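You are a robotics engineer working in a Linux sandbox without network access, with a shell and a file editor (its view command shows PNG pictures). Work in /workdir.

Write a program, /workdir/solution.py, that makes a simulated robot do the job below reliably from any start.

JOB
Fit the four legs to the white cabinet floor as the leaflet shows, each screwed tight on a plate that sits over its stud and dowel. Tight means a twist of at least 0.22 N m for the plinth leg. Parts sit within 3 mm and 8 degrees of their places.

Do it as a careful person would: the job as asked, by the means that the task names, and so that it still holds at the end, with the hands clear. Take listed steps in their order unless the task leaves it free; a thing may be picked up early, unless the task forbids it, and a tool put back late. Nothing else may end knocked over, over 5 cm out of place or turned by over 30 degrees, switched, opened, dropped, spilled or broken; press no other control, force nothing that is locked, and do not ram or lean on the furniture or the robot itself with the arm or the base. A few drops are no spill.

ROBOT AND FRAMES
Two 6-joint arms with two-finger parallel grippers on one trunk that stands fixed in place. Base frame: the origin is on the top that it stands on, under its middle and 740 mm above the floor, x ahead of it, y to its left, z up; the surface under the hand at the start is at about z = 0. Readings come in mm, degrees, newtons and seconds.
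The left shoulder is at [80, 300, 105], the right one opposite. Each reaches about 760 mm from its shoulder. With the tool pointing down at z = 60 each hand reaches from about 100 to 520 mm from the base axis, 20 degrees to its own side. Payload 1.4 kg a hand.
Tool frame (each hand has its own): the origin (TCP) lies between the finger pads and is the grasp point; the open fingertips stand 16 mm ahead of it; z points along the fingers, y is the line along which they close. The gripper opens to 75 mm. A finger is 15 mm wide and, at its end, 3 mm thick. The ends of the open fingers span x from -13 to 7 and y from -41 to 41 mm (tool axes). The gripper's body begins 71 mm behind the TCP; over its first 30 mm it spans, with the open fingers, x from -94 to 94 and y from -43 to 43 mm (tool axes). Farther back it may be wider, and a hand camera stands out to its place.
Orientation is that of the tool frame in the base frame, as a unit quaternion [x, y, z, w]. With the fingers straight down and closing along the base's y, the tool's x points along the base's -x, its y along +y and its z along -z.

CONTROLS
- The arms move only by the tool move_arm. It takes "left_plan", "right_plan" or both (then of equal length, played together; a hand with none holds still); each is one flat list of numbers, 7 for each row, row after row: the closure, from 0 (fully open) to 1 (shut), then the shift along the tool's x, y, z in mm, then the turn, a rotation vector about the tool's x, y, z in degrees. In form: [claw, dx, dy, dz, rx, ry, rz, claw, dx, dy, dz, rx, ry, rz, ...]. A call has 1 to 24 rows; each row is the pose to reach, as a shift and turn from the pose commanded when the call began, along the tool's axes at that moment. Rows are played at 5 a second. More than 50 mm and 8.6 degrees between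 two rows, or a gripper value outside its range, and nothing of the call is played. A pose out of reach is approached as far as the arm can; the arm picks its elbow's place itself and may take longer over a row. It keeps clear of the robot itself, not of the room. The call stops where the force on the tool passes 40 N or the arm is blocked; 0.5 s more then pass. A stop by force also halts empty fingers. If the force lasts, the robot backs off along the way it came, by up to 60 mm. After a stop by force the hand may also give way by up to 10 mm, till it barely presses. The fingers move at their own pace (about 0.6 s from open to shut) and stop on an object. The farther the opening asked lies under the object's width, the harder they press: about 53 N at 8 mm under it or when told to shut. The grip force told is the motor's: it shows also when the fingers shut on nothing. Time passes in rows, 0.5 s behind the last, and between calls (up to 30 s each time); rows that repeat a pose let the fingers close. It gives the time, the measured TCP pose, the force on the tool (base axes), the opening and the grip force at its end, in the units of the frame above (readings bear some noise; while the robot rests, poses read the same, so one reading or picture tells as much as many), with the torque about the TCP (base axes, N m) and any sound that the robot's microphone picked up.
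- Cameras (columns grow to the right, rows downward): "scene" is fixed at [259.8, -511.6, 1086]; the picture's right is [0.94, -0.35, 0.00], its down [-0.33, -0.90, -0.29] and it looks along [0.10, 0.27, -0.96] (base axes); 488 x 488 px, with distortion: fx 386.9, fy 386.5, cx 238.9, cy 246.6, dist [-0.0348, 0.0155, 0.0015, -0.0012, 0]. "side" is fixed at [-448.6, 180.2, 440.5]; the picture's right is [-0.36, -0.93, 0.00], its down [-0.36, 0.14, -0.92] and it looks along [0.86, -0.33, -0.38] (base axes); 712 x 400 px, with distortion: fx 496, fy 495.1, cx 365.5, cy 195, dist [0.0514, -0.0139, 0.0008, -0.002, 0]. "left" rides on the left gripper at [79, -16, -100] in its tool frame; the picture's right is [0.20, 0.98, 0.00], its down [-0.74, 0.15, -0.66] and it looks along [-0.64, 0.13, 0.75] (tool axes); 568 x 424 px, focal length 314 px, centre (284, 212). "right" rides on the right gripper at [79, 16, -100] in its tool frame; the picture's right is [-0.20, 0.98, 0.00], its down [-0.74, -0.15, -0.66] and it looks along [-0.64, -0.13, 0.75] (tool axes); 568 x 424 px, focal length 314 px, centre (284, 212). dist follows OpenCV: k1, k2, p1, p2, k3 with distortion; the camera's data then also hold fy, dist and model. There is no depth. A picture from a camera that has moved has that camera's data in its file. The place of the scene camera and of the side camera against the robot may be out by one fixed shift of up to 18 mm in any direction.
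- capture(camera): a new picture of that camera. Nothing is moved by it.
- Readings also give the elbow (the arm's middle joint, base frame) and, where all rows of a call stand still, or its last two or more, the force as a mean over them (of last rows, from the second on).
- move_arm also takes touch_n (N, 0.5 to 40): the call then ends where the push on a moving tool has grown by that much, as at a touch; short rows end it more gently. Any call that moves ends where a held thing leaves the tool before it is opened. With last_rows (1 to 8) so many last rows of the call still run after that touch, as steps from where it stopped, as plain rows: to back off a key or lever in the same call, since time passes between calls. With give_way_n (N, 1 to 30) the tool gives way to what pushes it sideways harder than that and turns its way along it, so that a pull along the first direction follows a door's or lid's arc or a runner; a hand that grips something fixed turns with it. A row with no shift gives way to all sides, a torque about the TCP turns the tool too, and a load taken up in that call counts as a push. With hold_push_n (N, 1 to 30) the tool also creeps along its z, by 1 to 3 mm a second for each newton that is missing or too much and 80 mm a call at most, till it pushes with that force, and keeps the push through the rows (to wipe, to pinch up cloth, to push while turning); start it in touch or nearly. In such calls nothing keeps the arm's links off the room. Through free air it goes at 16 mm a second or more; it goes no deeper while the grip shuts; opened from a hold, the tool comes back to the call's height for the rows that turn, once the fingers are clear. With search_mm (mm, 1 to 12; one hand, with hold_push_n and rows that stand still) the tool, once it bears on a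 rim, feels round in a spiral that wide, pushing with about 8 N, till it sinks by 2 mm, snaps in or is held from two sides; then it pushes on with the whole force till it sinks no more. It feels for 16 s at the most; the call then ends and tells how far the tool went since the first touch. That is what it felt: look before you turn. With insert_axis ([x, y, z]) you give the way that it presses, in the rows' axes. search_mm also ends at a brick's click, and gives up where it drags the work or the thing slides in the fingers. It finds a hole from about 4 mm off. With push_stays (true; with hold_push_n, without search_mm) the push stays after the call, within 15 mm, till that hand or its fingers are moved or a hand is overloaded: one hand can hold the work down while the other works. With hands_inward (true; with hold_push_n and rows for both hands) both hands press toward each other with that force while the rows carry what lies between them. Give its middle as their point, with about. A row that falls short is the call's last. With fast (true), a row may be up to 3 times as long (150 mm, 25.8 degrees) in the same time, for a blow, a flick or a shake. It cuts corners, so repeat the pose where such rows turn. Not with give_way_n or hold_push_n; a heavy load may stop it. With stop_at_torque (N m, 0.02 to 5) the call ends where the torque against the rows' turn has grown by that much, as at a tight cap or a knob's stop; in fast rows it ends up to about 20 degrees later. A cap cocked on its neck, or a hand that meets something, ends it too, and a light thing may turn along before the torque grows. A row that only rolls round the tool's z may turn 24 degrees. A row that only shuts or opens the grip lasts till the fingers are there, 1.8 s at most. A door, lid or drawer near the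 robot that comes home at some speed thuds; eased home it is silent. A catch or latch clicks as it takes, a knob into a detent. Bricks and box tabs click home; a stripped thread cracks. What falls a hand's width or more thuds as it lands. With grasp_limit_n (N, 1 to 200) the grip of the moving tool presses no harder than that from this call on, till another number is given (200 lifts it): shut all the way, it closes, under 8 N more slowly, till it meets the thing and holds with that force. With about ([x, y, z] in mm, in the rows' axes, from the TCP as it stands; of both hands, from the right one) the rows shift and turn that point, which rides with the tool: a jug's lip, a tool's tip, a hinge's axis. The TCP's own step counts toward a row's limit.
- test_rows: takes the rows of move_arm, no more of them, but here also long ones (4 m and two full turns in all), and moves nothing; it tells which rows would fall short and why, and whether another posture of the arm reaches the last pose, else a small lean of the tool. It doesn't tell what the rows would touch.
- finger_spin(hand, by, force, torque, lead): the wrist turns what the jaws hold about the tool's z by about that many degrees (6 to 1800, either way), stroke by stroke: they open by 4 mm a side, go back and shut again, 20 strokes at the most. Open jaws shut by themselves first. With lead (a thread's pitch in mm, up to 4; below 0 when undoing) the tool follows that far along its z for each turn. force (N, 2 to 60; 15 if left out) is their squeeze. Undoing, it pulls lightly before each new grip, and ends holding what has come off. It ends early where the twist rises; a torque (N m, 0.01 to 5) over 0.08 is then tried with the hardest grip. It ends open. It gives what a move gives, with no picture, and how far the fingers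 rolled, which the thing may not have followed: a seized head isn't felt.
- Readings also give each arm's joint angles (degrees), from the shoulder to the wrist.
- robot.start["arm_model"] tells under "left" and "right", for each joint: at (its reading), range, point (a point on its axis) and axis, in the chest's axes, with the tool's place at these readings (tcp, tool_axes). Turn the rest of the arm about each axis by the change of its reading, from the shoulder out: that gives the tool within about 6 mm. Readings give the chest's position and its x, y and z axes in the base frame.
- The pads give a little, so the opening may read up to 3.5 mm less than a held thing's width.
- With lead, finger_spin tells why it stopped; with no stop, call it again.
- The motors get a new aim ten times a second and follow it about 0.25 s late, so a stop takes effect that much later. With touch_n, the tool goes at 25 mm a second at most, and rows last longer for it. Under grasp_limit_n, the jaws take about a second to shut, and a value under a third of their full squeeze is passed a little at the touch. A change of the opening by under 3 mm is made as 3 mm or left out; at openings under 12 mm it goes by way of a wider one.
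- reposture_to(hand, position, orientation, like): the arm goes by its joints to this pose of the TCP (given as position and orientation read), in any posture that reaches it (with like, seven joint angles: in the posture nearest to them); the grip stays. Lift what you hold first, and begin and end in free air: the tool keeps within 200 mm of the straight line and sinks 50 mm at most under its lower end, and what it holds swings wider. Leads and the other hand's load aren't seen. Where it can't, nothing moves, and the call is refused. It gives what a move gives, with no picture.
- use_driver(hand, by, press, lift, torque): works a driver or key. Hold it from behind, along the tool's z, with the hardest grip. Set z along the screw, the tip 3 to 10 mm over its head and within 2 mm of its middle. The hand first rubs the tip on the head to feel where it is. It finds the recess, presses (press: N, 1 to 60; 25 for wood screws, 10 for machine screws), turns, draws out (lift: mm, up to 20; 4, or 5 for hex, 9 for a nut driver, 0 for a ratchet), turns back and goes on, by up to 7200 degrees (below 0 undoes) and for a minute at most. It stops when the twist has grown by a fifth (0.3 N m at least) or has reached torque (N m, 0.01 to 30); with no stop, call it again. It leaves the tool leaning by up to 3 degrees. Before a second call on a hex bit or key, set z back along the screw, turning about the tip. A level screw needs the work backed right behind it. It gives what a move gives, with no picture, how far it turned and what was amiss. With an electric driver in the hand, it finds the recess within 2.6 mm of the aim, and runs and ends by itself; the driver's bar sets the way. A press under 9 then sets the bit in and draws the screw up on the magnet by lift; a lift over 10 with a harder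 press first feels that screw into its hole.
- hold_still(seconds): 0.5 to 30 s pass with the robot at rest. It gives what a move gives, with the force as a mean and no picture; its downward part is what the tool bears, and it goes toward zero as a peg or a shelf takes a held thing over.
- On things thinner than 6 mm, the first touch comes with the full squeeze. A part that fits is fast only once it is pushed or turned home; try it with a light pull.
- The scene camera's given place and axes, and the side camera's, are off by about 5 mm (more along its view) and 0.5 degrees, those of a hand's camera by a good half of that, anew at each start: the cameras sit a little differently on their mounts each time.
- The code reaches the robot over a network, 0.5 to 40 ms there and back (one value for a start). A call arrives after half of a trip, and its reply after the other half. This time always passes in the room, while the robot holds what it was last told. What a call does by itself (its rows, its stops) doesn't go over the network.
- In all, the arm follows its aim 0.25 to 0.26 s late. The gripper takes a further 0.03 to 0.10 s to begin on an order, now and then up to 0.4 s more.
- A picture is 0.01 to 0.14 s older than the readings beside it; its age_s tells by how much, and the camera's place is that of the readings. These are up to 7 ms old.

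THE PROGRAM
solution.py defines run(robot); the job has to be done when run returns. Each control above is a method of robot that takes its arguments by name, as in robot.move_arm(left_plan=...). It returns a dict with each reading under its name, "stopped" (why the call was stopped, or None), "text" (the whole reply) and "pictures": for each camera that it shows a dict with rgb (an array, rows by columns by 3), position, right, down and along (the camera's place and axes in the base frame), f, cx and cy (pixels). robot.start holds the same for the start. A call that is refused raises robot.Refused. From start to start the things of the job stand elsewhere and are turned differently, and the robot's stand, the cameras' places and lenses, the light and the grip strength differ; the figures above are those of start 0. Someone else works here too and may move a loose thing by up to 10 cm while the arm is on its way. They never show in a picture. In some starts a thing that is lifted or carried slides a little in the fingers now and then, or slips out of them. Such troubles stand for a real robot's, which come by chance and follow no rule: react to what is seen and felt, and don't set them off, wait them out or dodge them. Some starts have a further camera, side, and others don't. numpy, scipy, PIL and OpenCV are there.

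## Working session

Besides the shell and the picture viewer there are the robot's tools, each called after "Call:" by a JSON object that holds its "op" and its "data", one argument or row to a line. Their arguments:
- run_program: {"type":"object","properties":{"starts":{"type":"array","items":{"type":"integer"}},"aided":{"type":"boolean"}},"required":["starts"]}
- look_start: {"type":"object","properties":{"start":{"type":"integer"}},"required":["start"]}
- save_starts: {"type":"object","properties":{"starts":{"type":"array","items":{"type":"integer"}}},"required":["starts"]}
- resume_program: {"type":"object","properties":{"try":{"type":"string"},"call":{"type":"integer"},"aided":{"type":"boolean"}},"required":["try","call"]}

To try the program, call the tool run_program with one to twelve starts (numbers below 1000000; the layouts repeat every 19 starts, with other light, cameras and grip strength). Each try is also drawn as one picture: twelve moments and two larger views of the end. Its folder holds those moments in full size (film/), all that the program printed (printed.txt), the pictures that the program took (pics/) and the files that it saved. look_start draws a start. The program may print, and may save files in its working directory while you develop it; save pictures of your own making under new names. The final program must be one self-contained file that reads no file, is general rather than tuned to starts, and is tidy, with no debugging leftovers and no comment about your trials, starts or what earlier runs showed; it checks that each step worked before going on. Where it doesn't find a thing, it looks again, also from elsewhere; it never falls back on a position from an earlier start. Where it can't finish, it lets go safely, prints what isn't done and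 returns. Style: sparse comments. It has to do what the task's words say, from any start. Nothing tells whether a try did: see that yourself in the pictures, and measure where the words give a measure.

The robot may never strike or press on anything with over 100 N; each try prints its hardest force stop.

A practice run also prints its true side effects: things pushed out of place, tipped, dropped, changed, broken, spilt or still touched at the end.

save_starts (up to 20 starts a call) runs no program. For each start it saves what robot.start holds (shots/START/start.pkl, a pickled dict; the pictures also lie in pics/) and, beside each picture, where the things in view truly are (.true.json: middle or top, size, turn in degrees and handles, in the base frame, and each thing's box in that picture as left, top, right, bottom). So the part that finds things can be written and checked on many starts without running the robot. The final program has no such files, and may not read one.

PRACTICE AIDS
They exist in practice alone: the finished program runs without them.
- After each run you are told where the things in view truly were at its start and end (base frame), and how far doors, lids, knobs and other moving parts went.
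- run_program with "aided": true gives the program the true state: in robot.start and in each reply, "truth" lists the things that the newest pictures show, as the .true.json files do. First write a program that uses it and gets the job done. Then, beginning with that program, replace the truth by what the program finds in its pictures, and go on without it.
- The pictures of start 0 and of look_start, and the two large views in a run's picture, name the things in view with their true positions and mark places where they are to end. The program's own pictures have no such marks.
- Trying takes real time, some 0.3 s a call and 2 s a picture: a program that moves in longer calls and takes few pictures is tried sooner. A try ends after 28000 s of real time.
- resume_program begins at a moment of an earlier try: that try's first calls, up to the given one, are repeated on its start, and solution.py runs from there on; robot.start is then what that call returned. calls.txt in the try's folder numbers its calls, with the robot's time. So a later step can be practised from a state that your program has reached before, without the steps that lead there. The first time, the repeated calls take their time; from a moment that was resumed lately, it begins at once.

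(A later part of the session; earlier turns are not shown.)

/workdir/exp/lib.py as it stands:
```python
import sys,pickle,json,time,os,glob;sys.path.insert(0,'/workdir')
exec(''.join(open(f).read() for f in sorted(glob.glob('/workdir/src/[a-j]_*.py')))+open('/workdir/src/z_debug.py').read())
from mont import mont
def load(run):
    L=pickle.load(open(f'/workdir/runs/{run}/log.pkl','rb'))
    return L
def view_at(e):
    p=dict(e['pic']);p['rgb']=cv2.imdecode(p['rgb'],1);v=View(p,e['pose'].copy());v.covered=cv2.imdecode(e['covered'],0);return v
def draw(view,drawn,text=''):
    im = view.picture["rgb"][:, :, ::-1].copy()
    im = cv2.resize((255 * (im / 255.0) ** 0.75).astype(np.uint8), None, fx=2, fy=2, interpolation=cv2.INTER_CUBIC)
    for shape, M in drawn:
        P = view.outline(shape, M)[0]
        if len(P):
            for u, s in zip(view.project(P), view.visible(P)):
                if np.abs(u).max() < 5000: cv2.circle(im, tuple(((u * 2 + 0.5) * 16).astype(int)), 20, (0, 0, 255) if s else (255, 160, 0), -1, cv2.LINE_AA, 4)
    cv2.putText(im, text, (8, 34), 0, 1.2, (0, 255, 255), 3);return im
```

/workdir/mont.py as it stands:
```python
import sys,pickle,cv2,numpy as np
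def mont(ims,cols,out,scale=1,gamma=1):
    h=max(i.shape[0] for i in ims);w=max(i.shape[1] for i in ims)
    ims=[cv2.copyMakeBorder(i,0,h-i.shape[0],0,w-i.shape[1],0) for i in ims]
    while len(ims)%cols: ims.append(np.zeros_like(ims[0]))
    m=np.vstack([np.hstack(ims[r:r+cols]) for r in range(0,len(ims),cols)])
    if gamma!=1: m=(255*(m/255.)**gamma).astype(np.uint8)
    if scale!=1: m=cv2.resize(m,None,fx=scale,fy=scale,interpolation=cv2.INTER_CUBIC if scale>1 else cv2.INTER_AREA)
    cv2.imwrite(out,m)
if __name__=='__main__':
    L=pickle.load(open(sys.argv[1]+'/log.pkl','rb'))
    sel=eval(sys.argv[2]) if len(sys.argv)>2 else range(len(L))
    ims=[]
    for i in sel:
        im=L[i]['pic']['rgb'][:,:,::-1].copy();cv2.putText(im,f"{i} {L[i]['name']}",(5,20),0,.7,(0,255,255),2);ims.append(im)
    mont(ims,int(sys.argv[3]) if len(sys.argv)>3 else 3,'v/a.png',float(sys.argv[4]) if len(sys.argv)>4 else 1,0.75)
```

Call:
{"op": "resume_program", "data": {
  "try": "014_start9",
  "call": 264
}}

```text
start 9: the program ran to its end; ended at 329 s after 20 calls; force stops 0; side effects: plinth leg is still touched; picture: runs/015_start9/film.png
truly, at the start (base frame, mm): leg plate middle [286.0, 444.0, 9.0], turned 125.0 degrees; leg plate middle [157.0, 206.0, 9.0], turned 47.0 degrees; leg plate middle [127.0, -110.0, 9.0], turned 24.0 degrees; leg plate middle [250.0, -234.0, 9.0], turned -176.0 degrees; plinth leg middle [260.0, 310.0, 20.0], turned -105.0 degrees; plinth leg middle [555.0, 265.0, 20.0], turned 149.0 degrees; plinth leg middle [332.0, -320.0, 20.0], turned -20.0 degrees; plinth leg middle [533.0, -248.0, 20.0], turned -135.0 degrees; leg stand middle [372.0, 338.0, 13.0], turned -97.0 degrees; leg stand middle [379.0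, -372.0, 13.0], turned -68.0 degrees; leaflet middle [551.0, -6.0, 133.0], turned -100.0 degrees; brad box middle [670.0, -530.0, 18.0], turned -73.0 degrees; pine offcut middle [670.0, 610.0, 10.0], turned -121.0 degrees
truly, at the end (base frame, mm): leg plate middle [286.0, 444.0, 9.0], turned 125.0 degrees; leg plate middle [157.0, 206.0, 9.0], turned 47.0 degrees; leg plate middle [377.0, -92.0, 27.0], turned -90.0 degrees; leg plate middle [233.0, -92.0, 27.0], turned -90.0 degrees; plinth leg middle [260.0, 310.0, 20.0], turned -105.0 degrees; plinth leg middle [555.0, 265.0, 20.0], turned 149.0 degrees; plinth leg middle [233.0, -82.0, 79.0], turned 135.0 degrees; plinth leg middle [533.0, -248.0, 20.0], turned -135.0 degrees; leaflet middle [551.0, -6.0, 133.0], turned -100.0 degrees; leg stand middle [379.0, -373.0, 13.0], turned -68.0 degrees; leg stand middle [372.0, 338.0, 13.0], turned -97.0 degrees
4 [ 1.84  2.32  1.47  0.53 -0.45  6.04] F [ 3.  -2.3  0.5] T [-0.29  1.08  1.56] op 47.0 None t 308.6
8 [ 2.18  1.69  1.41 -0.02 -0.6   3.16] F [ 3.6 -2.4  1.2] T [-0.23  0.99  1.66] op 47.0 None t 309.8
12 [ 2.42  1.87  1.55 -0.06 -0.69 -0.36] F [ 3.8 -0.5  0.6] T [-0.23  0.93  1.71] op 47.0 None t 310.9
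16 [ 2.15 -1.12  1.34 -0.55 -0.61 -7.7 ] F [ 0.9 -1.4  0.2] T [-0.16  0.39  1.16] op 46.4 None t 312.0
20 [  2.3   -1.9    1.4   -0.77  -0.75 -10.4 ] F [ 1.  -2.2  0.2] T [-0.26  0.35  1.39] op 46.2 None t 313.2
24 [  2.38  -2.07   1.39  -0.83  -0.93 -12.54] F [ 1.6 -1.1  0.8] T [-0.22  0.37  1.62] op 46.4 None t 314.3
28 [  1.91  -2.85   1.61  -0.82  -0.83 -15.16] F [ 1.2 -1.8  0.6] T [-0.19  0.48  1.9 ] op 46.7 None t 315.4
32 [  1.68  -4.03   1.54  -0.99  -0.91 -18.63] F [4.6 0.9 2.3] T [-0.12  0.51  1.94] op 47.0 None t 316.6
36 [  1.8   -1.44   1.57  -0.54  -0.76 -25.08] F [1.9 0.1 1.6] T [-0.15  0.34  1.55] op 47.0 None t 317.7
40 [ -0.45  -3.99   1.38  -0.91  -0.3  -31.55] F [ 1.7 -0.6  0.9] T [0.09 0.36 1.16] op 46.7 None t 318.8
44 [ -0.58  -4.14   1.43  -0.9   -0.39 -34.86] F [ 2.2 -0.6  1.5] T [0.05 0.54 1.3 ] op 46.2 None t 319.9
48 [  0.24  -3.51   1.4   -0.93  -0.54 -37.19] F [ 1.  -1.8 -0.1] T [0.13 0.39 1.54] op 46.4 None t 321.1
52 [  0.43  -3.41   1.41  -0.8   -0.71 -39.42] F [ 1.8 -2.   0.9] T [-0.08  0.35  1.82] op 46.7 None t 322.2
56 [ -0.88  -4.27   1.37  -0.96  -0.47 -42.69] F [ 1.1 -0.7  0.9] T [0.07 0.41 1.94] op 46.7 None t 323.3
60 [ -3.81  -6.21   1.42  -1.55  -0.31 -49.54] F [1.9 0.3 0.5] T [0.13 0.38 1.45] op 47.0 None t 324.5
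64 [ -6.99  -6.98   1.57  -1.85   0.14 -55.61] F [ 0.9 -1.   0.2] T [0.08 0.2  1.18] op 46.4 None t 325.6
68 [ -8.2   -7.17   1.67  -1.91   0.29 -58.72] F [ 0.9 -2.2  0.1] T [0.22 0.38 1.25] op 46.2 None t 326.7
72 [ -9.49  -7.36   1.67  -2.15   0.41 -61.47] F [-0.6 -0.3  0.6] T [-0.18  0.08  1.46] op 46.2 None t 327.9
76 [ -9.77  -6.73   1.33  -2.09   0.33 -64.79] F [-0.4 -0.9  1.1] T [0.18 0.09 1.56] op 46.2 None t 329.0
```

```bash
cd /workdir/exp && cat t_plan.py && time python3 t_plan.py "range(19)" > /tmp/plan.txt 2>&1; grep -c . /tmp/plan.txt; cat /tmp/plan.txt | cut -c1-170 | head -190
```

```text
exec(open('/workdir/exp/lib.py').read())
class R: pass
def world(i):
    """the layout from both saved pictures of it"""
    best=None
    for j in (i,i+19):
        s=pickle.load(open(f'/workdir/shots/{j}/start.pkl','rb'));r=R();r.start=s
        S=Surveyor(r);v=S.scene_view(s['pictures']['scene'])
        if not S.find_board(v): print('no board',j);continue
        S.survey(v)
        if best is None or len(S.room.loose)>len(best.room.loose): best=S
    return best
if __name__=='__main__':
  for i in eval(sys.argv[1]):
    S=world(i);P=Planner(S.room);room=S.room;print('layout',i,len(room.loose),room.board[:2,3])
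    for a in S.arms: a.calibrated=True
    for kind in ('plate','leg'):
        if kind=='leg':
            for k in room.bare_seats(): room.fitted['plate'][k]=Part('plate',room.board@SEATS[k])
        while any(p.kind==kind for p in room.loose) and len(room.fitted[kind])<4:
            t=time.time()
            ms=[(p,P.plan(p,S.arms)) for p in room.loose if p.kind==kind]
            p,m=max(ms,key=lambda x:x[1].cost if x[1] else 99);out=f'  {kind} {p.middle[:2].round()} d={min(norm(p.middle[:2]-a.base[:2]) for a in S.arms):.0f} az={heading(p.pose[:3,2])/DEG:.0f}'
            for step in range(4):
                if m is None: out+=' NONE';break
                out+=f' | {m.arm.side[0]} c={m.cost:.1f} t={180-np.arccos(m.take[2,2])/DEG:.0f}{"-" if m.take[2,0]>1e-6 else ""} yz={(p.pose@m.take)[2,1]:.1f} -> '+(f'seat{m.seat}' if m.seat is not None else ('up' if m.target[2,2]>.9 else 'lie')+str(point(inv(room.board),m.target[:3,3])[:2].round()))
                p.pose=m.target
                if m.seat is not None: room.fitted[kind][m.seat]=p;break
                m=P.plan(p,S.arms)
            room.loose.remove(p);print(out,'%.1fs'%(time.time()-t),flush=True)
158
layout 0 8 [ 327.1  -176.89]
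  plate [ 654. -509.] d=630 az=-7 | r c=5.2 t=43 yz=-0.0 -> seat1 0.1s
  plate [ -7. -96.] d=215 az=146 | r c=3.8 t=38 yz=-0.0 -> seat0 0.1s
  plate [192. 183.] d=176 az=71 | l c=3.4 t=10 yz=0.0 -> seat2 0.0s
  plate [ 530. -315.] d=470 az=35 | r c=3.3 t=10 yz=-0.0 -> seat3 0.0s
  leg [ 373. -482.] d=362 az=-14 | r c=9.8 t=82 yz=-0.0 -> lie[-30.  62.] | r c=6.7 t=32 yz=0.0 -> seat3 2.1s
  leg [322. 132.] d=312 az=-10 | l c=9.4 t=120 yz=-0.0 -> lie[-19.  43.] | r c=6.4 t=32 yz=0.0 -> seat0 1.5s
  leg [ 91. 104.] d=199 az=-30 | r c=7.0 t=61 yz=-0.0 -> up[-70.   0.] | r c=4.0 t=8 yz=0.0 -> seat2 1.0s
  leg [ 476. -437.] d=438 az=91 | r c=7.6 t=61 yz=0.0 -> up[-70. -40.] | r c=4.6 t=16 yz=0.0 -> seat1 0.5s
layout 1 6 [322.38 100.02]
  plate [ 95. -85.] d=218 az=-56 | l c=3.1 t=0 yz=-0.0 -> seat0 0.1s
  plate [189. 576.] d=304 az=84 | l c=3.1 t=0 yz=-0.0 -> seat2 0.0s
  plate [138. 171.] d=151 az=4 | l c=3.2 t=0 yz=-0.0 -> seat3 0.0s
  leg [382. 554.] d=410 az=27 | l c=10.0 t=97 yz=-0.0 -> lie[-81. -68.] | l c=7.0 t=54 yz=0.0 -> up[-70. -40.] | l c=4.0 t=8 yz=0.0 -> seat2 1.8s
  leg [ 408. -214.] d=359 az=-15 | r c=10.0 t=82 yz=-0.0 -> lie[-18.  32.] | l c=6.3 t=32 yz=0.0 -> seat0 0.9s
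  leg [ 162. -113.] d=213 az=-65 | r c=7.2 t=61 yz=-0.0 -> up[   0. -120.] | r c=4.2 t=8 yz=0.0 -> seat3 0.4s
layout 2 7 [301.74  79.16]
  plate [442.  88.] d=437 az=67 | l c=4.1 t=10 yz=-0.0 -> seat0 0.1s
  plate [ 88. 113.] d=189 az=128 | l c=3.2 t=0 yz=0.0 -> seat2 0.1s
  plate [ 276. -198.] d=239 az=-117 | r c=3.1 t=0 yz=0.0 -> seat3 0.0s
  plate [ 451. -148.] d=419 az=-55 | r c=3.2 t=0 yz=0.0 -> seat1 0.0s
  leg [ 397. -242.] d=342 az=-17 | r c=9.4 t=82 yz=0.0 -> lie[-18.  32.] | r c=6.3 t=32 yz=0.0 -> seat3 1.7s
  leg [199. 277.] d=141 az=121 | l c=7.6 t=68 yz=0.3 -> up[-70. -40.] | l c=4.0 t=8 yz=0.0 -> seat2 1.0s
  leg [185. 530.] d=261 az=12 | l c=7.0 t=68 yz=0.0 -> up[-70. -40.] | l c=4.0 t=8 yz=0.0 -> seat0 0.5s
layout 3 8 [295.95 311.15]
  plate [302. 533.] d=336 az=35 | l c=4.0 t=0 yz=0.0 -> seat0 0.1s
  plate [ 33. 113.] d=189 az=-106 | l c=3.2 t=10- yz=0.0 -> seat1 0.1s
  plate [131. 494.] d=206 az=69 | l c=3.1 t=0 yz=-0.0 -> seat2 0.0s
  plate [346.  42.] d=385 az=1 | l c=3.2 t=10- yz=-0.0 -> seat3 0.0s
  leg [115. 191.] d=122 az=82 | l c=10.0 t=68- yz=-0.3 -> up[  0. -40.] | l c=4.0 t=8 yz=0.0 -> seat2 2.1s
  leg [142. 679.] d=388 az=72 | l c=10.0 t=97 yz=-0.0 -> lie[-0. 10.] | l c=7.0 t=61 yz=0.0 -> up[  0. -40.] | l c=4.0 t=8 yz=0.0 -> seat1 1.9s
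  leg [303. 748.] d=510 az=165 | l c=7.5 t=68 yz=-0.3 -> up[   0. -120.] | l c=4.0 t=8 yz=0.0 -> seat0 0.9s
  leg [454. -29.] d=478 az=85 | l c=7.4 t=54 yz=0.0 -> up[  0. -40.] | l c=4.0 t=8 yz=0.0 -> seat3 0.5s
layout 4 7 [308.12  23.32]
  plate [ 176. -247.] d=127 az=-27 | r c=3.3 t=0 yz=0.0 -> seat3 0.1s
  plate [ 46. 160.] d=140 az=40 | l c=3.1 t=0 yz=-0.0 -> seat0 0.0s
  plate [ 221. -476.] d=238 az=-60 | r c=3.1 t=0 yz=-0.0 -> seat1 0.0s
  leg [212. 447.] d=211 az=-138 | l c=10.0 t=82- yz=-0.0 -> lie[42. 32.] | r c=6.4 t=32 yz=0.0 -> seat3 2.2s
  leg [ 526. -510.] d=511 az=23 | r c=9.9 t=110 yz=-0.0 -> lie[-21.  -5.] | l c=6.9 t=61 yz=0.0 -> up[-70.  -0.] | l c=3.9 t=8 yz=0.0 -> seat2 2.1s
  leg [ 342. -204.] d=298 az=-14 | r c=7.8 t=68 yz=0.3 -> up[-70.  -0.] | l c=4.2 t=8 yz=0.0 -> seat0 1.0s
  leg [308. 501.] d=319 az=-58 | l c=7.5 t=61 yz=-0.0 -> up[-70. -40.] | r c=4.5 t=16 yz=0.0 -> seat1 0.5s
layout 5 6 [300.74  41.37]
  plate [ 424. -235.] d=370 az=27 | r c=3.1 t=0 yz=-0.0 -> seat1 0.1s
  plate [448. 224.] d=395 az=46 | l c=3.1 t=0 yz=0.0 -> seat0 0.1s
  plate [ 232. -228.] d=186 az=-30 | r c=3.1 t=0 yz=0.0 -> seat3 0.0s
  plate [141.  58.] d=255 az=58 | l c=3.3 t=10- yz=-0.0 -> seat2 0.0s
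  leg [ 78. -41.] d=260 az=93 NONE 1.0s
  leg [ 367. -450.] d=342 az=125 | r c=7.5 t=45- yz=0.0 -> up[   0. -120.] | r c=3.9 t=8 yz=0.0 -> seat3 0.6s
layout 6 8 [260.94  55.99]
  plate [ 335. -210.] d=290 az=-38 | r c=3.1 t=0 yz=0.0 -> seat1 0.1s
  plate [434. 405.] d=388 az=-8 | l c=3.1 t=0 yz=0.0 -> seat0 0.1s
  plate [ 192. -185.] d=175 az=-46 | r c=3.1 t=0 yz=-0.0 -> seat3 0.0s
  plate [419. 232.] d=365 az=-69 | l c=3.1 t=0 yz=0.0 -> seat2 0.0s
  leg [ 119. -145.] d=166 az=-124 | r c=9.4 t=68- yz=-0.3 -> up[  -0. -120.] | r c=3.9 t=8 yz=0.0 -> seat3 2.2s
  leg [189. 370.] d=147 az=80 | l c=7.4 t=68 yz=0.0 -> up[-70. -40.] | l c=4.0 t=8 yz=0.0 -> seat0 1.5s
  leg [161. 469.] d=197 az=49 | l c=7.1 t=68 yz=0.0 -> up[-70. -40.] | l c=4.1 t=8 yz=0.0 -> seat2 1.0s
  leg [ 307. -312.] d=247 az=71 | r c=7.3 t=61 yz=-0.0 -> up[  -0. -120.] | r c=4.3 t=8 yz=0.0 -> seat1 0.5s
layout 7 6 [305.61  33.09]
  plate [326. 511.] d=340 az=28 | l c=3.1 t=0 yz=0.0 -> seat0 0.1s
  plate [ 266. -234.] d=216 az=-32 | r c=3.1 t=0 yz=0.0 -> seat3 0.0s
  plate [232. 277.] d=173 az=43 | l c=3.1 t=0 yz=-0.0 -> seat2 0.0s
  leg [385. 260.] d=328 az=-38 | l c=8.6 t=68 yz=0.3 -> up[   0. -120.] | r c=3.9 t=8 yz=0.0 -> seat3 1.4s
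  leg [ 116. -446.] d=157 az=-17 | r c=7.7 t=68 yz=0.3 -> up[-70.   0.] | l c=4.0 t=8 yz=0.0 -> seat2 0.9s
  leg [ 205. -448.] d=207 az=-15 | r c=7.2 t=68 yz=-0.0 -> up[-70.   0.] | l c=4.2 t=8 yz=0.0 -> seat0 0.4s
layout 8 9 [283.99 326.53]
  plate [ 657. -184.] d=608 az=165 | r c=3.8 t=38 yz=-0.0 -> seat3 0.1s
  plate [439. 618.] d=494 az=133 | l c=3.5 t=20 yz=-0.0 -> seat0 0.1s
  plate [ 42. 495.] d=196 az=41 | l c=3.1 t=0 yz=0.0 -> seat1 0.0s
  plate [354.  80.] d=367 az=-8 | l c=3.1 t=0 yz=-0.0 -> seat2 0.0s
  leg [175. 790.] d=504 az=90 | l c=10.0 t=110 yz=-0.0 -> lie[ -0. -74.] | l c=7.0 t=61 yz=0.0 -> up[ -0. -40.] | l c=4.0 t=8 yz=0.0 -> seat2 2.4s
  leg [474. -67.] d=476 az=-140 | l c=7.5 t=68 yz=0.3 -> up[ -0. -40.] | l c=4.0 t=8 yz=0.0 -> seat1 1.3s
  leg [347. 553.] d=383 az=124 | l c=7.1 t=68 yz=-0.0 -> up[ -0. -40.] | l c=4.0 t=8 yz=0.0 -> seat0 0.8s
  leg [ 194. -166.] d=189 az=62 | r c=7.1 t=68 yz=-0.0 -> up[ -0. -40.] | l c=4.1 t=8 yz=0.0 -> seat3 0.4s
layout 9 5 [303.28  28.04]
  plate [574. 275.] d=514 az=-87 | l c=3.8 t=20 yz=0.0 -> seat2 0.1s
  plate [ 117. -117.] d=192 az=-131 | l c=3.1 t=0 yz=-0.0 -> seat0 0.1s
  plate [148. 197.] d=136 az=145 | l c=3.6 t=20- yz=0.0 -> seat1 0.0s
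  plate [289. 434.] d=266 az=89 | l c=3.8 t=20- yz=0.0 -> seat3 0.0s
layout 10 8 [313.62 322.14]
  plate [358.  82.] d=369 az=-49 | r c=3.7 t=30 yz=0.0 -> seat3 0.1s
  plate [432. 668.] d=523 az=3 | l c=3.4 t=20 yz=0.0 -> seat0 0.1s
  plate [459. 393.] d=409 az=-16 | l c=3.2 t=0 yz=-0.0 -> seat1 0.0s
  plate [158. -18.] d=299 az=-48 | l c=3.1 t=0 yz=0.0 -> seat2 0.0s
  leg [138. 617.] d=326 az=94 | l c=10.0 t=82 yz=-0.0 -> lie[-39. -68.] | l c=7.0 t=61 yz=0.0 -> up[-70.  40.] | l c=4.0 t=8 yz=0.0 -> seat2 2.5s
  leg [134. 170.] d=149 az=-10 | r c=7.5 t=68 yz=0.3 -> up[  0. -40.] | l c=4.0 t=8 yz=0.0 -> seat3 1.4s
  leg [344. 757.] d=538 az=-179 | l c=7.3 t=54 yz=0.0 -> up[  0. -40.] | l c=4.1 t=8 yz=0.0 -> seat1 0.9s
  leg [ 290. -134.] d=283 az=-7 | r c=7.5 t=68 yz=0.0 -> up[-70.  40.] | l c=4.3 t=8 yz=0.0 -> seat0 0.4s
layout 11 9 [319.33 328.48]
  plate [ 671. -171.] d=625 az=156 | r c=8.3 t=43 yz=-0.0 -> up[-60. -32.] | l c=3.1 t=0 yz=0.0 -> seat0 0.4s
  plate [263. 795.] d=535 az=40 | l c=3.8 t=30- yz=0.0 -> seat1 0.1s
  plate [ 409. -171.] d=372 az=-53 | r c=3.7 t=30 yz=0.0 -> seat3 0.0s
  plate [319. 580.] d=381 az=34 | l c=3.8 t=0 yz=-0.0 -> seat2 0.0s
  leg [472.  13.] d=502 az=30 | l c=10.0 t=120 yz=-0.0 -> lie[ -0. -74.] | l c=7.0 t=61 yz=0.0 -> up[-70. -40.] | l c=4.0 t=8 yz=0.0 -> seat2 2.5s
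  leg [176. 518.] d=247 az=129 | l c=7.8 t=68 yz=-0.3 -> up[ -0. -40.] | l c=4.0 t=8 yz=0.0 -> seat3 1.4s
  leg [144.  85.] d=231 az=69 | l c=7.7 t=45- yz=-0.0 -> up[ 70. -40.] | l c=4.1 t=8 yz=0.0 -> seat1 0.9s
  leg [199. 623.] d=352 az=179 | l c=7.2 t=61 yz=-0.0 -> up[ -0. -40.] | l c=4.2 t=8 yz=0.0 -> seat0 0.4s
layout 12 9 [302.58 320.2 ]
  plate [ 649. -185.] d=601 az=172 | r c=8.2 t=43 yz=-0.0 -> up[-60. -32.] | l c=3.1 t=0 yz=0.0 -> seat1 0.4s
  plate [ 233. -151.] d=229 az=-73 | l c=3.6 t=10 yz=-0.0 -> seat0 0.1s
  plate [231. 723.] d=457 az=57 | l c=3.3 t=10 yz=-0.0 -> seat3 0.1s
  plate [430. 547.] d=446 az=12 | l c=3.3 t=10 yz=0.0 -> seat2 0.0s
  leg [142. 141.] d=179 az=84 | l c=7.7 t=45- yz=-0.0 -> up[  0. -40.] | l c=4.0 t=8 yz=0.0 -> seat2 2.0s
  leg [110. 606.] d=310 az=-53 | l c=7.5 t=61 yz=-0.0 -> up[  0. -40.] | l c=4.0 t=8 yz=0.0 -> seat3 1.4s
  leg [234. 611.] d=357 az=129 | l c=7.4 t=68 yz=-0.0 -> up[  0. -40.] | l c=4.0 t=8 yz=0.0 -> seat1 1.0s
  leg [ 169. -106.] d=223 az=107 | r c=7.3 t=68 yz=0.0 -> up[   0. -120.] | l c=4.1 t=8 yz=0.0 -> seat0 0.5s
layout 13 8 [ 393.18 -275.68]
  plate [ 615. -405.] d=565 az=-13 | r c=4.3 t=38 yz=-0.0 -> seat0 0.1s
  plate [ 325. -493.] d=328 az=-66 | r c=3.2 t=0 yz=-0.0 -> seat2 0.1s
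  plate [217. -89.] d=263 az=91 | r c=3.2 t=0 yz=-0.0 -> seat3 0.0s
  plate [302. -36.] d=358 az=66 | r c=3.5 t=10- yz=0.0 -> seat1 0.0s
  leg [ 687. -416.] d=637 az=2 NONE 1.9s
  leg [ 497. -466.] d=468 az=40 NONE 1.2s
  leg [  87. -165.] d=138 az=31 | l c=7.0 t=61 yz=0.0 -> up[-70.  40.] | r c=4.0 t=8 yz=0.0 -> seat2 0.9s
  leg [62. 70.] d=230 az=4 | l c=7.1 t=61 yz=-0.0 -> up[0. 0.] | r c=4.1 t=8 yz=0.0 -> seat0 0.5s
layout 14 8 [ 248.6  -305.47]
  plate [ 416. -712.] d=545 az=-22 | r c=3.8 t=30- yz=-0.0 -> seat0 0.1s
  plate [441.  67.] d=446 az=20 | r c=3.7 t=20- yz=0.0 -> seat1 0.1s
  plate [104.  52.] d=251 az=-49 | r c=3.2 t=0 yz=0.0 -> seat3 0.1s
  plate [171. -86.] d=241 az=51 | l c=3.4 t=20 yz=0.0 -> seat2 0.0s
  leg [ 214. -536.] d=282 az=160 | r c=7.5 t=45- yz=0.0 -> up[ -0. -40.] | r c=3.9 t=8 yz=0.0 -> seat0 1.6s
  leg [ 111. -756.] d=459 az=-3 | r c=7.5 t=68 yz=-0.3 -> up[-0. 40.] | r c=3.9 t=8 yz=0.0 -> seat1 1.0s
  leg [396. -88.] d=397 az=-79 | r c=7.2 t=61 yz=-0.0 -> up[ -0. -40.] | r c=4.2 t=8 yz=0.0 -> seat3 0.5s
layout 15 8 [ 410.64 -235.73]
  plate [ 727. -271.] d=668 az=0 NONE 0.2s
  plate [ 342. -401.] d=299 az=17 | r c=3.3 t=0 yz=0.0 -> seat3 0.1s
  plate [259. 103.] d=281 az=92 | r c=3.2 t=10 yz=0.0 -> seat0 0.0s
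  plate [ 173. -119.] d=214 az=109 | r c=3.1 t=0 yz=-0.0 -> seat2 0.0s
  leg [ 768. -469.] d=728 az=-55 NONE 1.7s
  leg [ 631. -615.] d=652 az=140 | r c=8.5 t=45- yz=0.3 -> up[-70. -40.] | r c=3.9 t=8 yz=0.0 -> seat2 1.5s
  leg [353.  24.] d=403 az=-36 | r c=8.2 t=68 yz=0.3 -> up[-70. -40.] | r c=4.5 t=16 yz=0.0 -> seat0 0.9s
  leg [128.  96.] d=215 az=147 | l c=7.5 t=61 yz=-0.0 -> up[0. 0.] | r c=4.5 t=16 yz=0.0 -> seat3 0.5s
layout 16 8 [293.1  314.77]
  plate [105.  73.] d=231 az=-126 | l c=3.4 t=20- yz=0.0 -> seat1 0.1s
  plate [134. 508.] d=221 az=-171 | l c=3.3 t=0 yz=0.0 -> seat0 0.1s
  plate [432. 102.] d=421 az=-113 | l c=3.2 t=0 yz=-0.0 -> seat2 0.0s
  plate [351. 576.] d=401 az=-143 | l c=3.1 t=0 yz=-0.0 -> seat3 0.0s
  leg [158. 682.] d=395 az=-116 | l c=7.6 t=45- yz=0.0 -> up[  0. -40.] | l c=4.0 t=8 yz=0.0 -> seat1 1.8s
  leg [368. 788.] d=577 az=-179 | l c=7.5 t=54 yz=0.0 -> up[  0. -40.] | l c=4.0 t=8 yz=0.0 -> seat2 1.3s
  leg [250. -83.] d=288 az=-90 | r c=7.3 t=47 yz=0.0 -> up[   0. -120.] | l c=4.0 t=8 yz=0.0 -> seat0 0.9s
  leg [ 135. -149.] d=168 az=30 | l c=7.1 t=61 yz=-0.0 -> up[  0. -40.] | l c=4.1 t=8 yz=0.0 -> seat3 0.5s
layout 17 7 [303.75  34.15]
  plate [221. 260.] d=166 az=43 | l c=3.3 t=0 yz=0.0 -> seat2 0.1s
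  plate [ 478. -117.] d=456 az=10 | r c=3.2 t=10 yz=0.0 -> seat1 0.1s
  plate [ 75. 106.] d=194 az=59 | l c=3.1 t=0 yz=-0.0 -> seat0 0.0s
  plate [ 260. -209.] d=220 az=-25 | r c=3.1 t=0 yz=0.0 -> seat3 0.0s
  leg [ 176. -143.] d=195 az=125 | r c=7.6 t=68 yz=-0.3 -> up[  -0. -120.] | r c=3.9 t=8 yz=0.0 -> seat3 1.5s
  leg [313. 372.] d=263 az=21 | l c=7.4 t=68 yz=-0.0 -> up[-70.   0.] | l c=4.0 t=8 yz=0.0 -> seat2 1.0s
  leg [ 129. -498.] d=210 az=163 | r c=7.1 t=61 yz=0.0 -> up[-70.   0.] | l c=4.1 t=8 yz=0.0 -> seat0 0.5s
layout 18 9 [ 400.05 -191.18]
  plate [1021. -289.] d=961 az=-12 NONE 0.3s
  plate [ 676. -296.] d=616 az=30 | r c=4.4 t=38 yz=-0.0 -> seat2 0.1s
  plate [265. 154.] d=252 az=75 | l c=3.4 t=20 yz=0.0 -> seat0 0.1s
  plate [344.  24.] d=396 az=78 | r c=3.6 t=10- yz=-0.0 -> seat1 0.0s
  plate [ 495. -428.] d=454 az=14 | r c=3.4 t=10 yz=-0.0 -> seat3 0.0s
  leg [ 737. -546.] d=720 az=-174 NONE 1.9s
  leg [244.  -5.] d=348 az=6 NONE 1.3s
  leg [ 478. -542.] d=483 az=36 | r c=9.9 t=110 yz=-0.0 -> lie[-49.  73.] | r c=6.9 t=68 yz=0.0 -> up[-70. -40.] | r c=3.9 t=8 yz=0.0 -> seat2 1.4s
  leg [ 153. -210.] d=130 az=88 | r c=7.3 t=68 yz=0.0 -> up[-70. -40.] | r c=4.3 t=8 yz=0.0 -> seat3 0.5s
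real	2m38.019s
user	3m30.257s
sys	0m3.330s
```

```bash
cd /workdir/exp && python3 - <<'EOF'
import json,numpy as np,glob
for i in range(19):
    T={}
    for j in (i,i+19):
      for f in glob.glob(f'../shots/{j}/pics/*.true.json'):
        for t in json.load(open(f))['things']:
            T[(t['name'],tuple(t.get('centre',[0,0,0])))]=t
    out=[]
    for (n,c),t in T.items():
        if n in('leg plate','plinth leg'):
            d=min(np.hypot(c[0]-60,c[1]-s) for s in (300,-300));r=np.hypot(c[0],c[1])
            if d>540 or r<130 or c[2] not in (9,20): out.append(f"{n.split()[1]} {c} d={d:.0f} r={r:.0f} tilt{t['tilt']}")
    print(i,sum(n in('leg plate','plinth leg') for n,c in T),out, sorted(set(n for n,c in T)-{'leg plate','plinth leg','leg stand','leaflet'}))
EOF
cd ..; python3 - <<'EOF'
import cv2
from mont import mont
ims=[cv2.resize(cv2.imread(f'shots/{i}/pics/000_scene.png'),None,fx=1.7,fy=1.7,interpolation=cv2.INTER_CUBIC) for i in (5,13,15,18)]
mont(ims,2,'v/a.png',1)
EOF
```

```text
0 8 ['plate (-4.0, -117.0, 9.0) d=194 r=117 tilt0', 'plate (673.0, -525.0, 9.0) d=653 r=854 tilt0'] ['pine offcut']
1 8 ['plate (76.0, -96.0, 9.0) d=205 r=122 tilt0'] ['brad box']
2 8 [] ['brad box']
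3 8 [] ['brad box']
4 8 ['leg (303.0, 509.0, 21.0) d=321 r=592 tilt83'] ['brad box', 'pine offcut']
5 8 ['leg (144.0, 355.0, 21.0) d=100 r=383 tilt83', 'leg (80.0, -50.0, 20.0) d=251 r=94 tilt82'] ['brad box', 'pine offcut']
6 8 ['leg (181.0, 398.0, 27.0) d=156 r=437 tilt73', 'leg (112.0, -122.0, 21.0) d=185 r=166 tilt83'] ['brad box', 'pine offcut']
7 8 [] ['brad box', 'pine offcut']
8 8 [] ['brad box']
9 8 [] ['brad box', 'pine offcut']
10 8 ['leg (336.0, 772.0, 20.0) d=547 r=842 tilt83'] ['brad box']
11 8 [] ['brad box']
12 8 [] ['brad box']
13 8 ['plate (634.0, -379.0, 9.0) d=579 r=739 tilt0', 'leg (72.0, 87.0, 20.0) d=213 r=113 tilt82', 'leg (511.0, -448.0, 21.0) d=475 r=680 tilt83', 'leg (701.0, -398.0, 20.0) d=648 r=806 tilt82'] ['pine offcut']
14 8 ['plate (432.0, -729.0, 9.0) d=568 r=847 tilt0', 'leg (88.0, 39.0, 20.0) d=262 r=96 tilt82'] ['pine offcut']
15 8 ['plate (715.0, -301.0, 9.0) d=655 r=776 tilt0', 'leg (627.0, -641.0, 20.0) d=662 r=897 tilt82', 'leg (764.0, -494.0, 20.0) d=730 r=910 tilt82'] ['pine offcut']
16 8 ['leg (376.0, 806.0, 20.0) d=597 r=889 tilt82', 'leg (266.0, -66.0, 28.0) d=312 r=274 tilt96'] ['brad box']
17 8 ['leg (198.0, 382.0, 26.0) d=161 r=430 tilt94'] ['brad box', 'pine offcut']
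18 8 ['plate (674.0, -291.0, 9.0) d=614 r=734 tilt0', 'leg (743.0, -546.0, 20.0) d=726 r=922 tilt82'] ['pine offcut']
```

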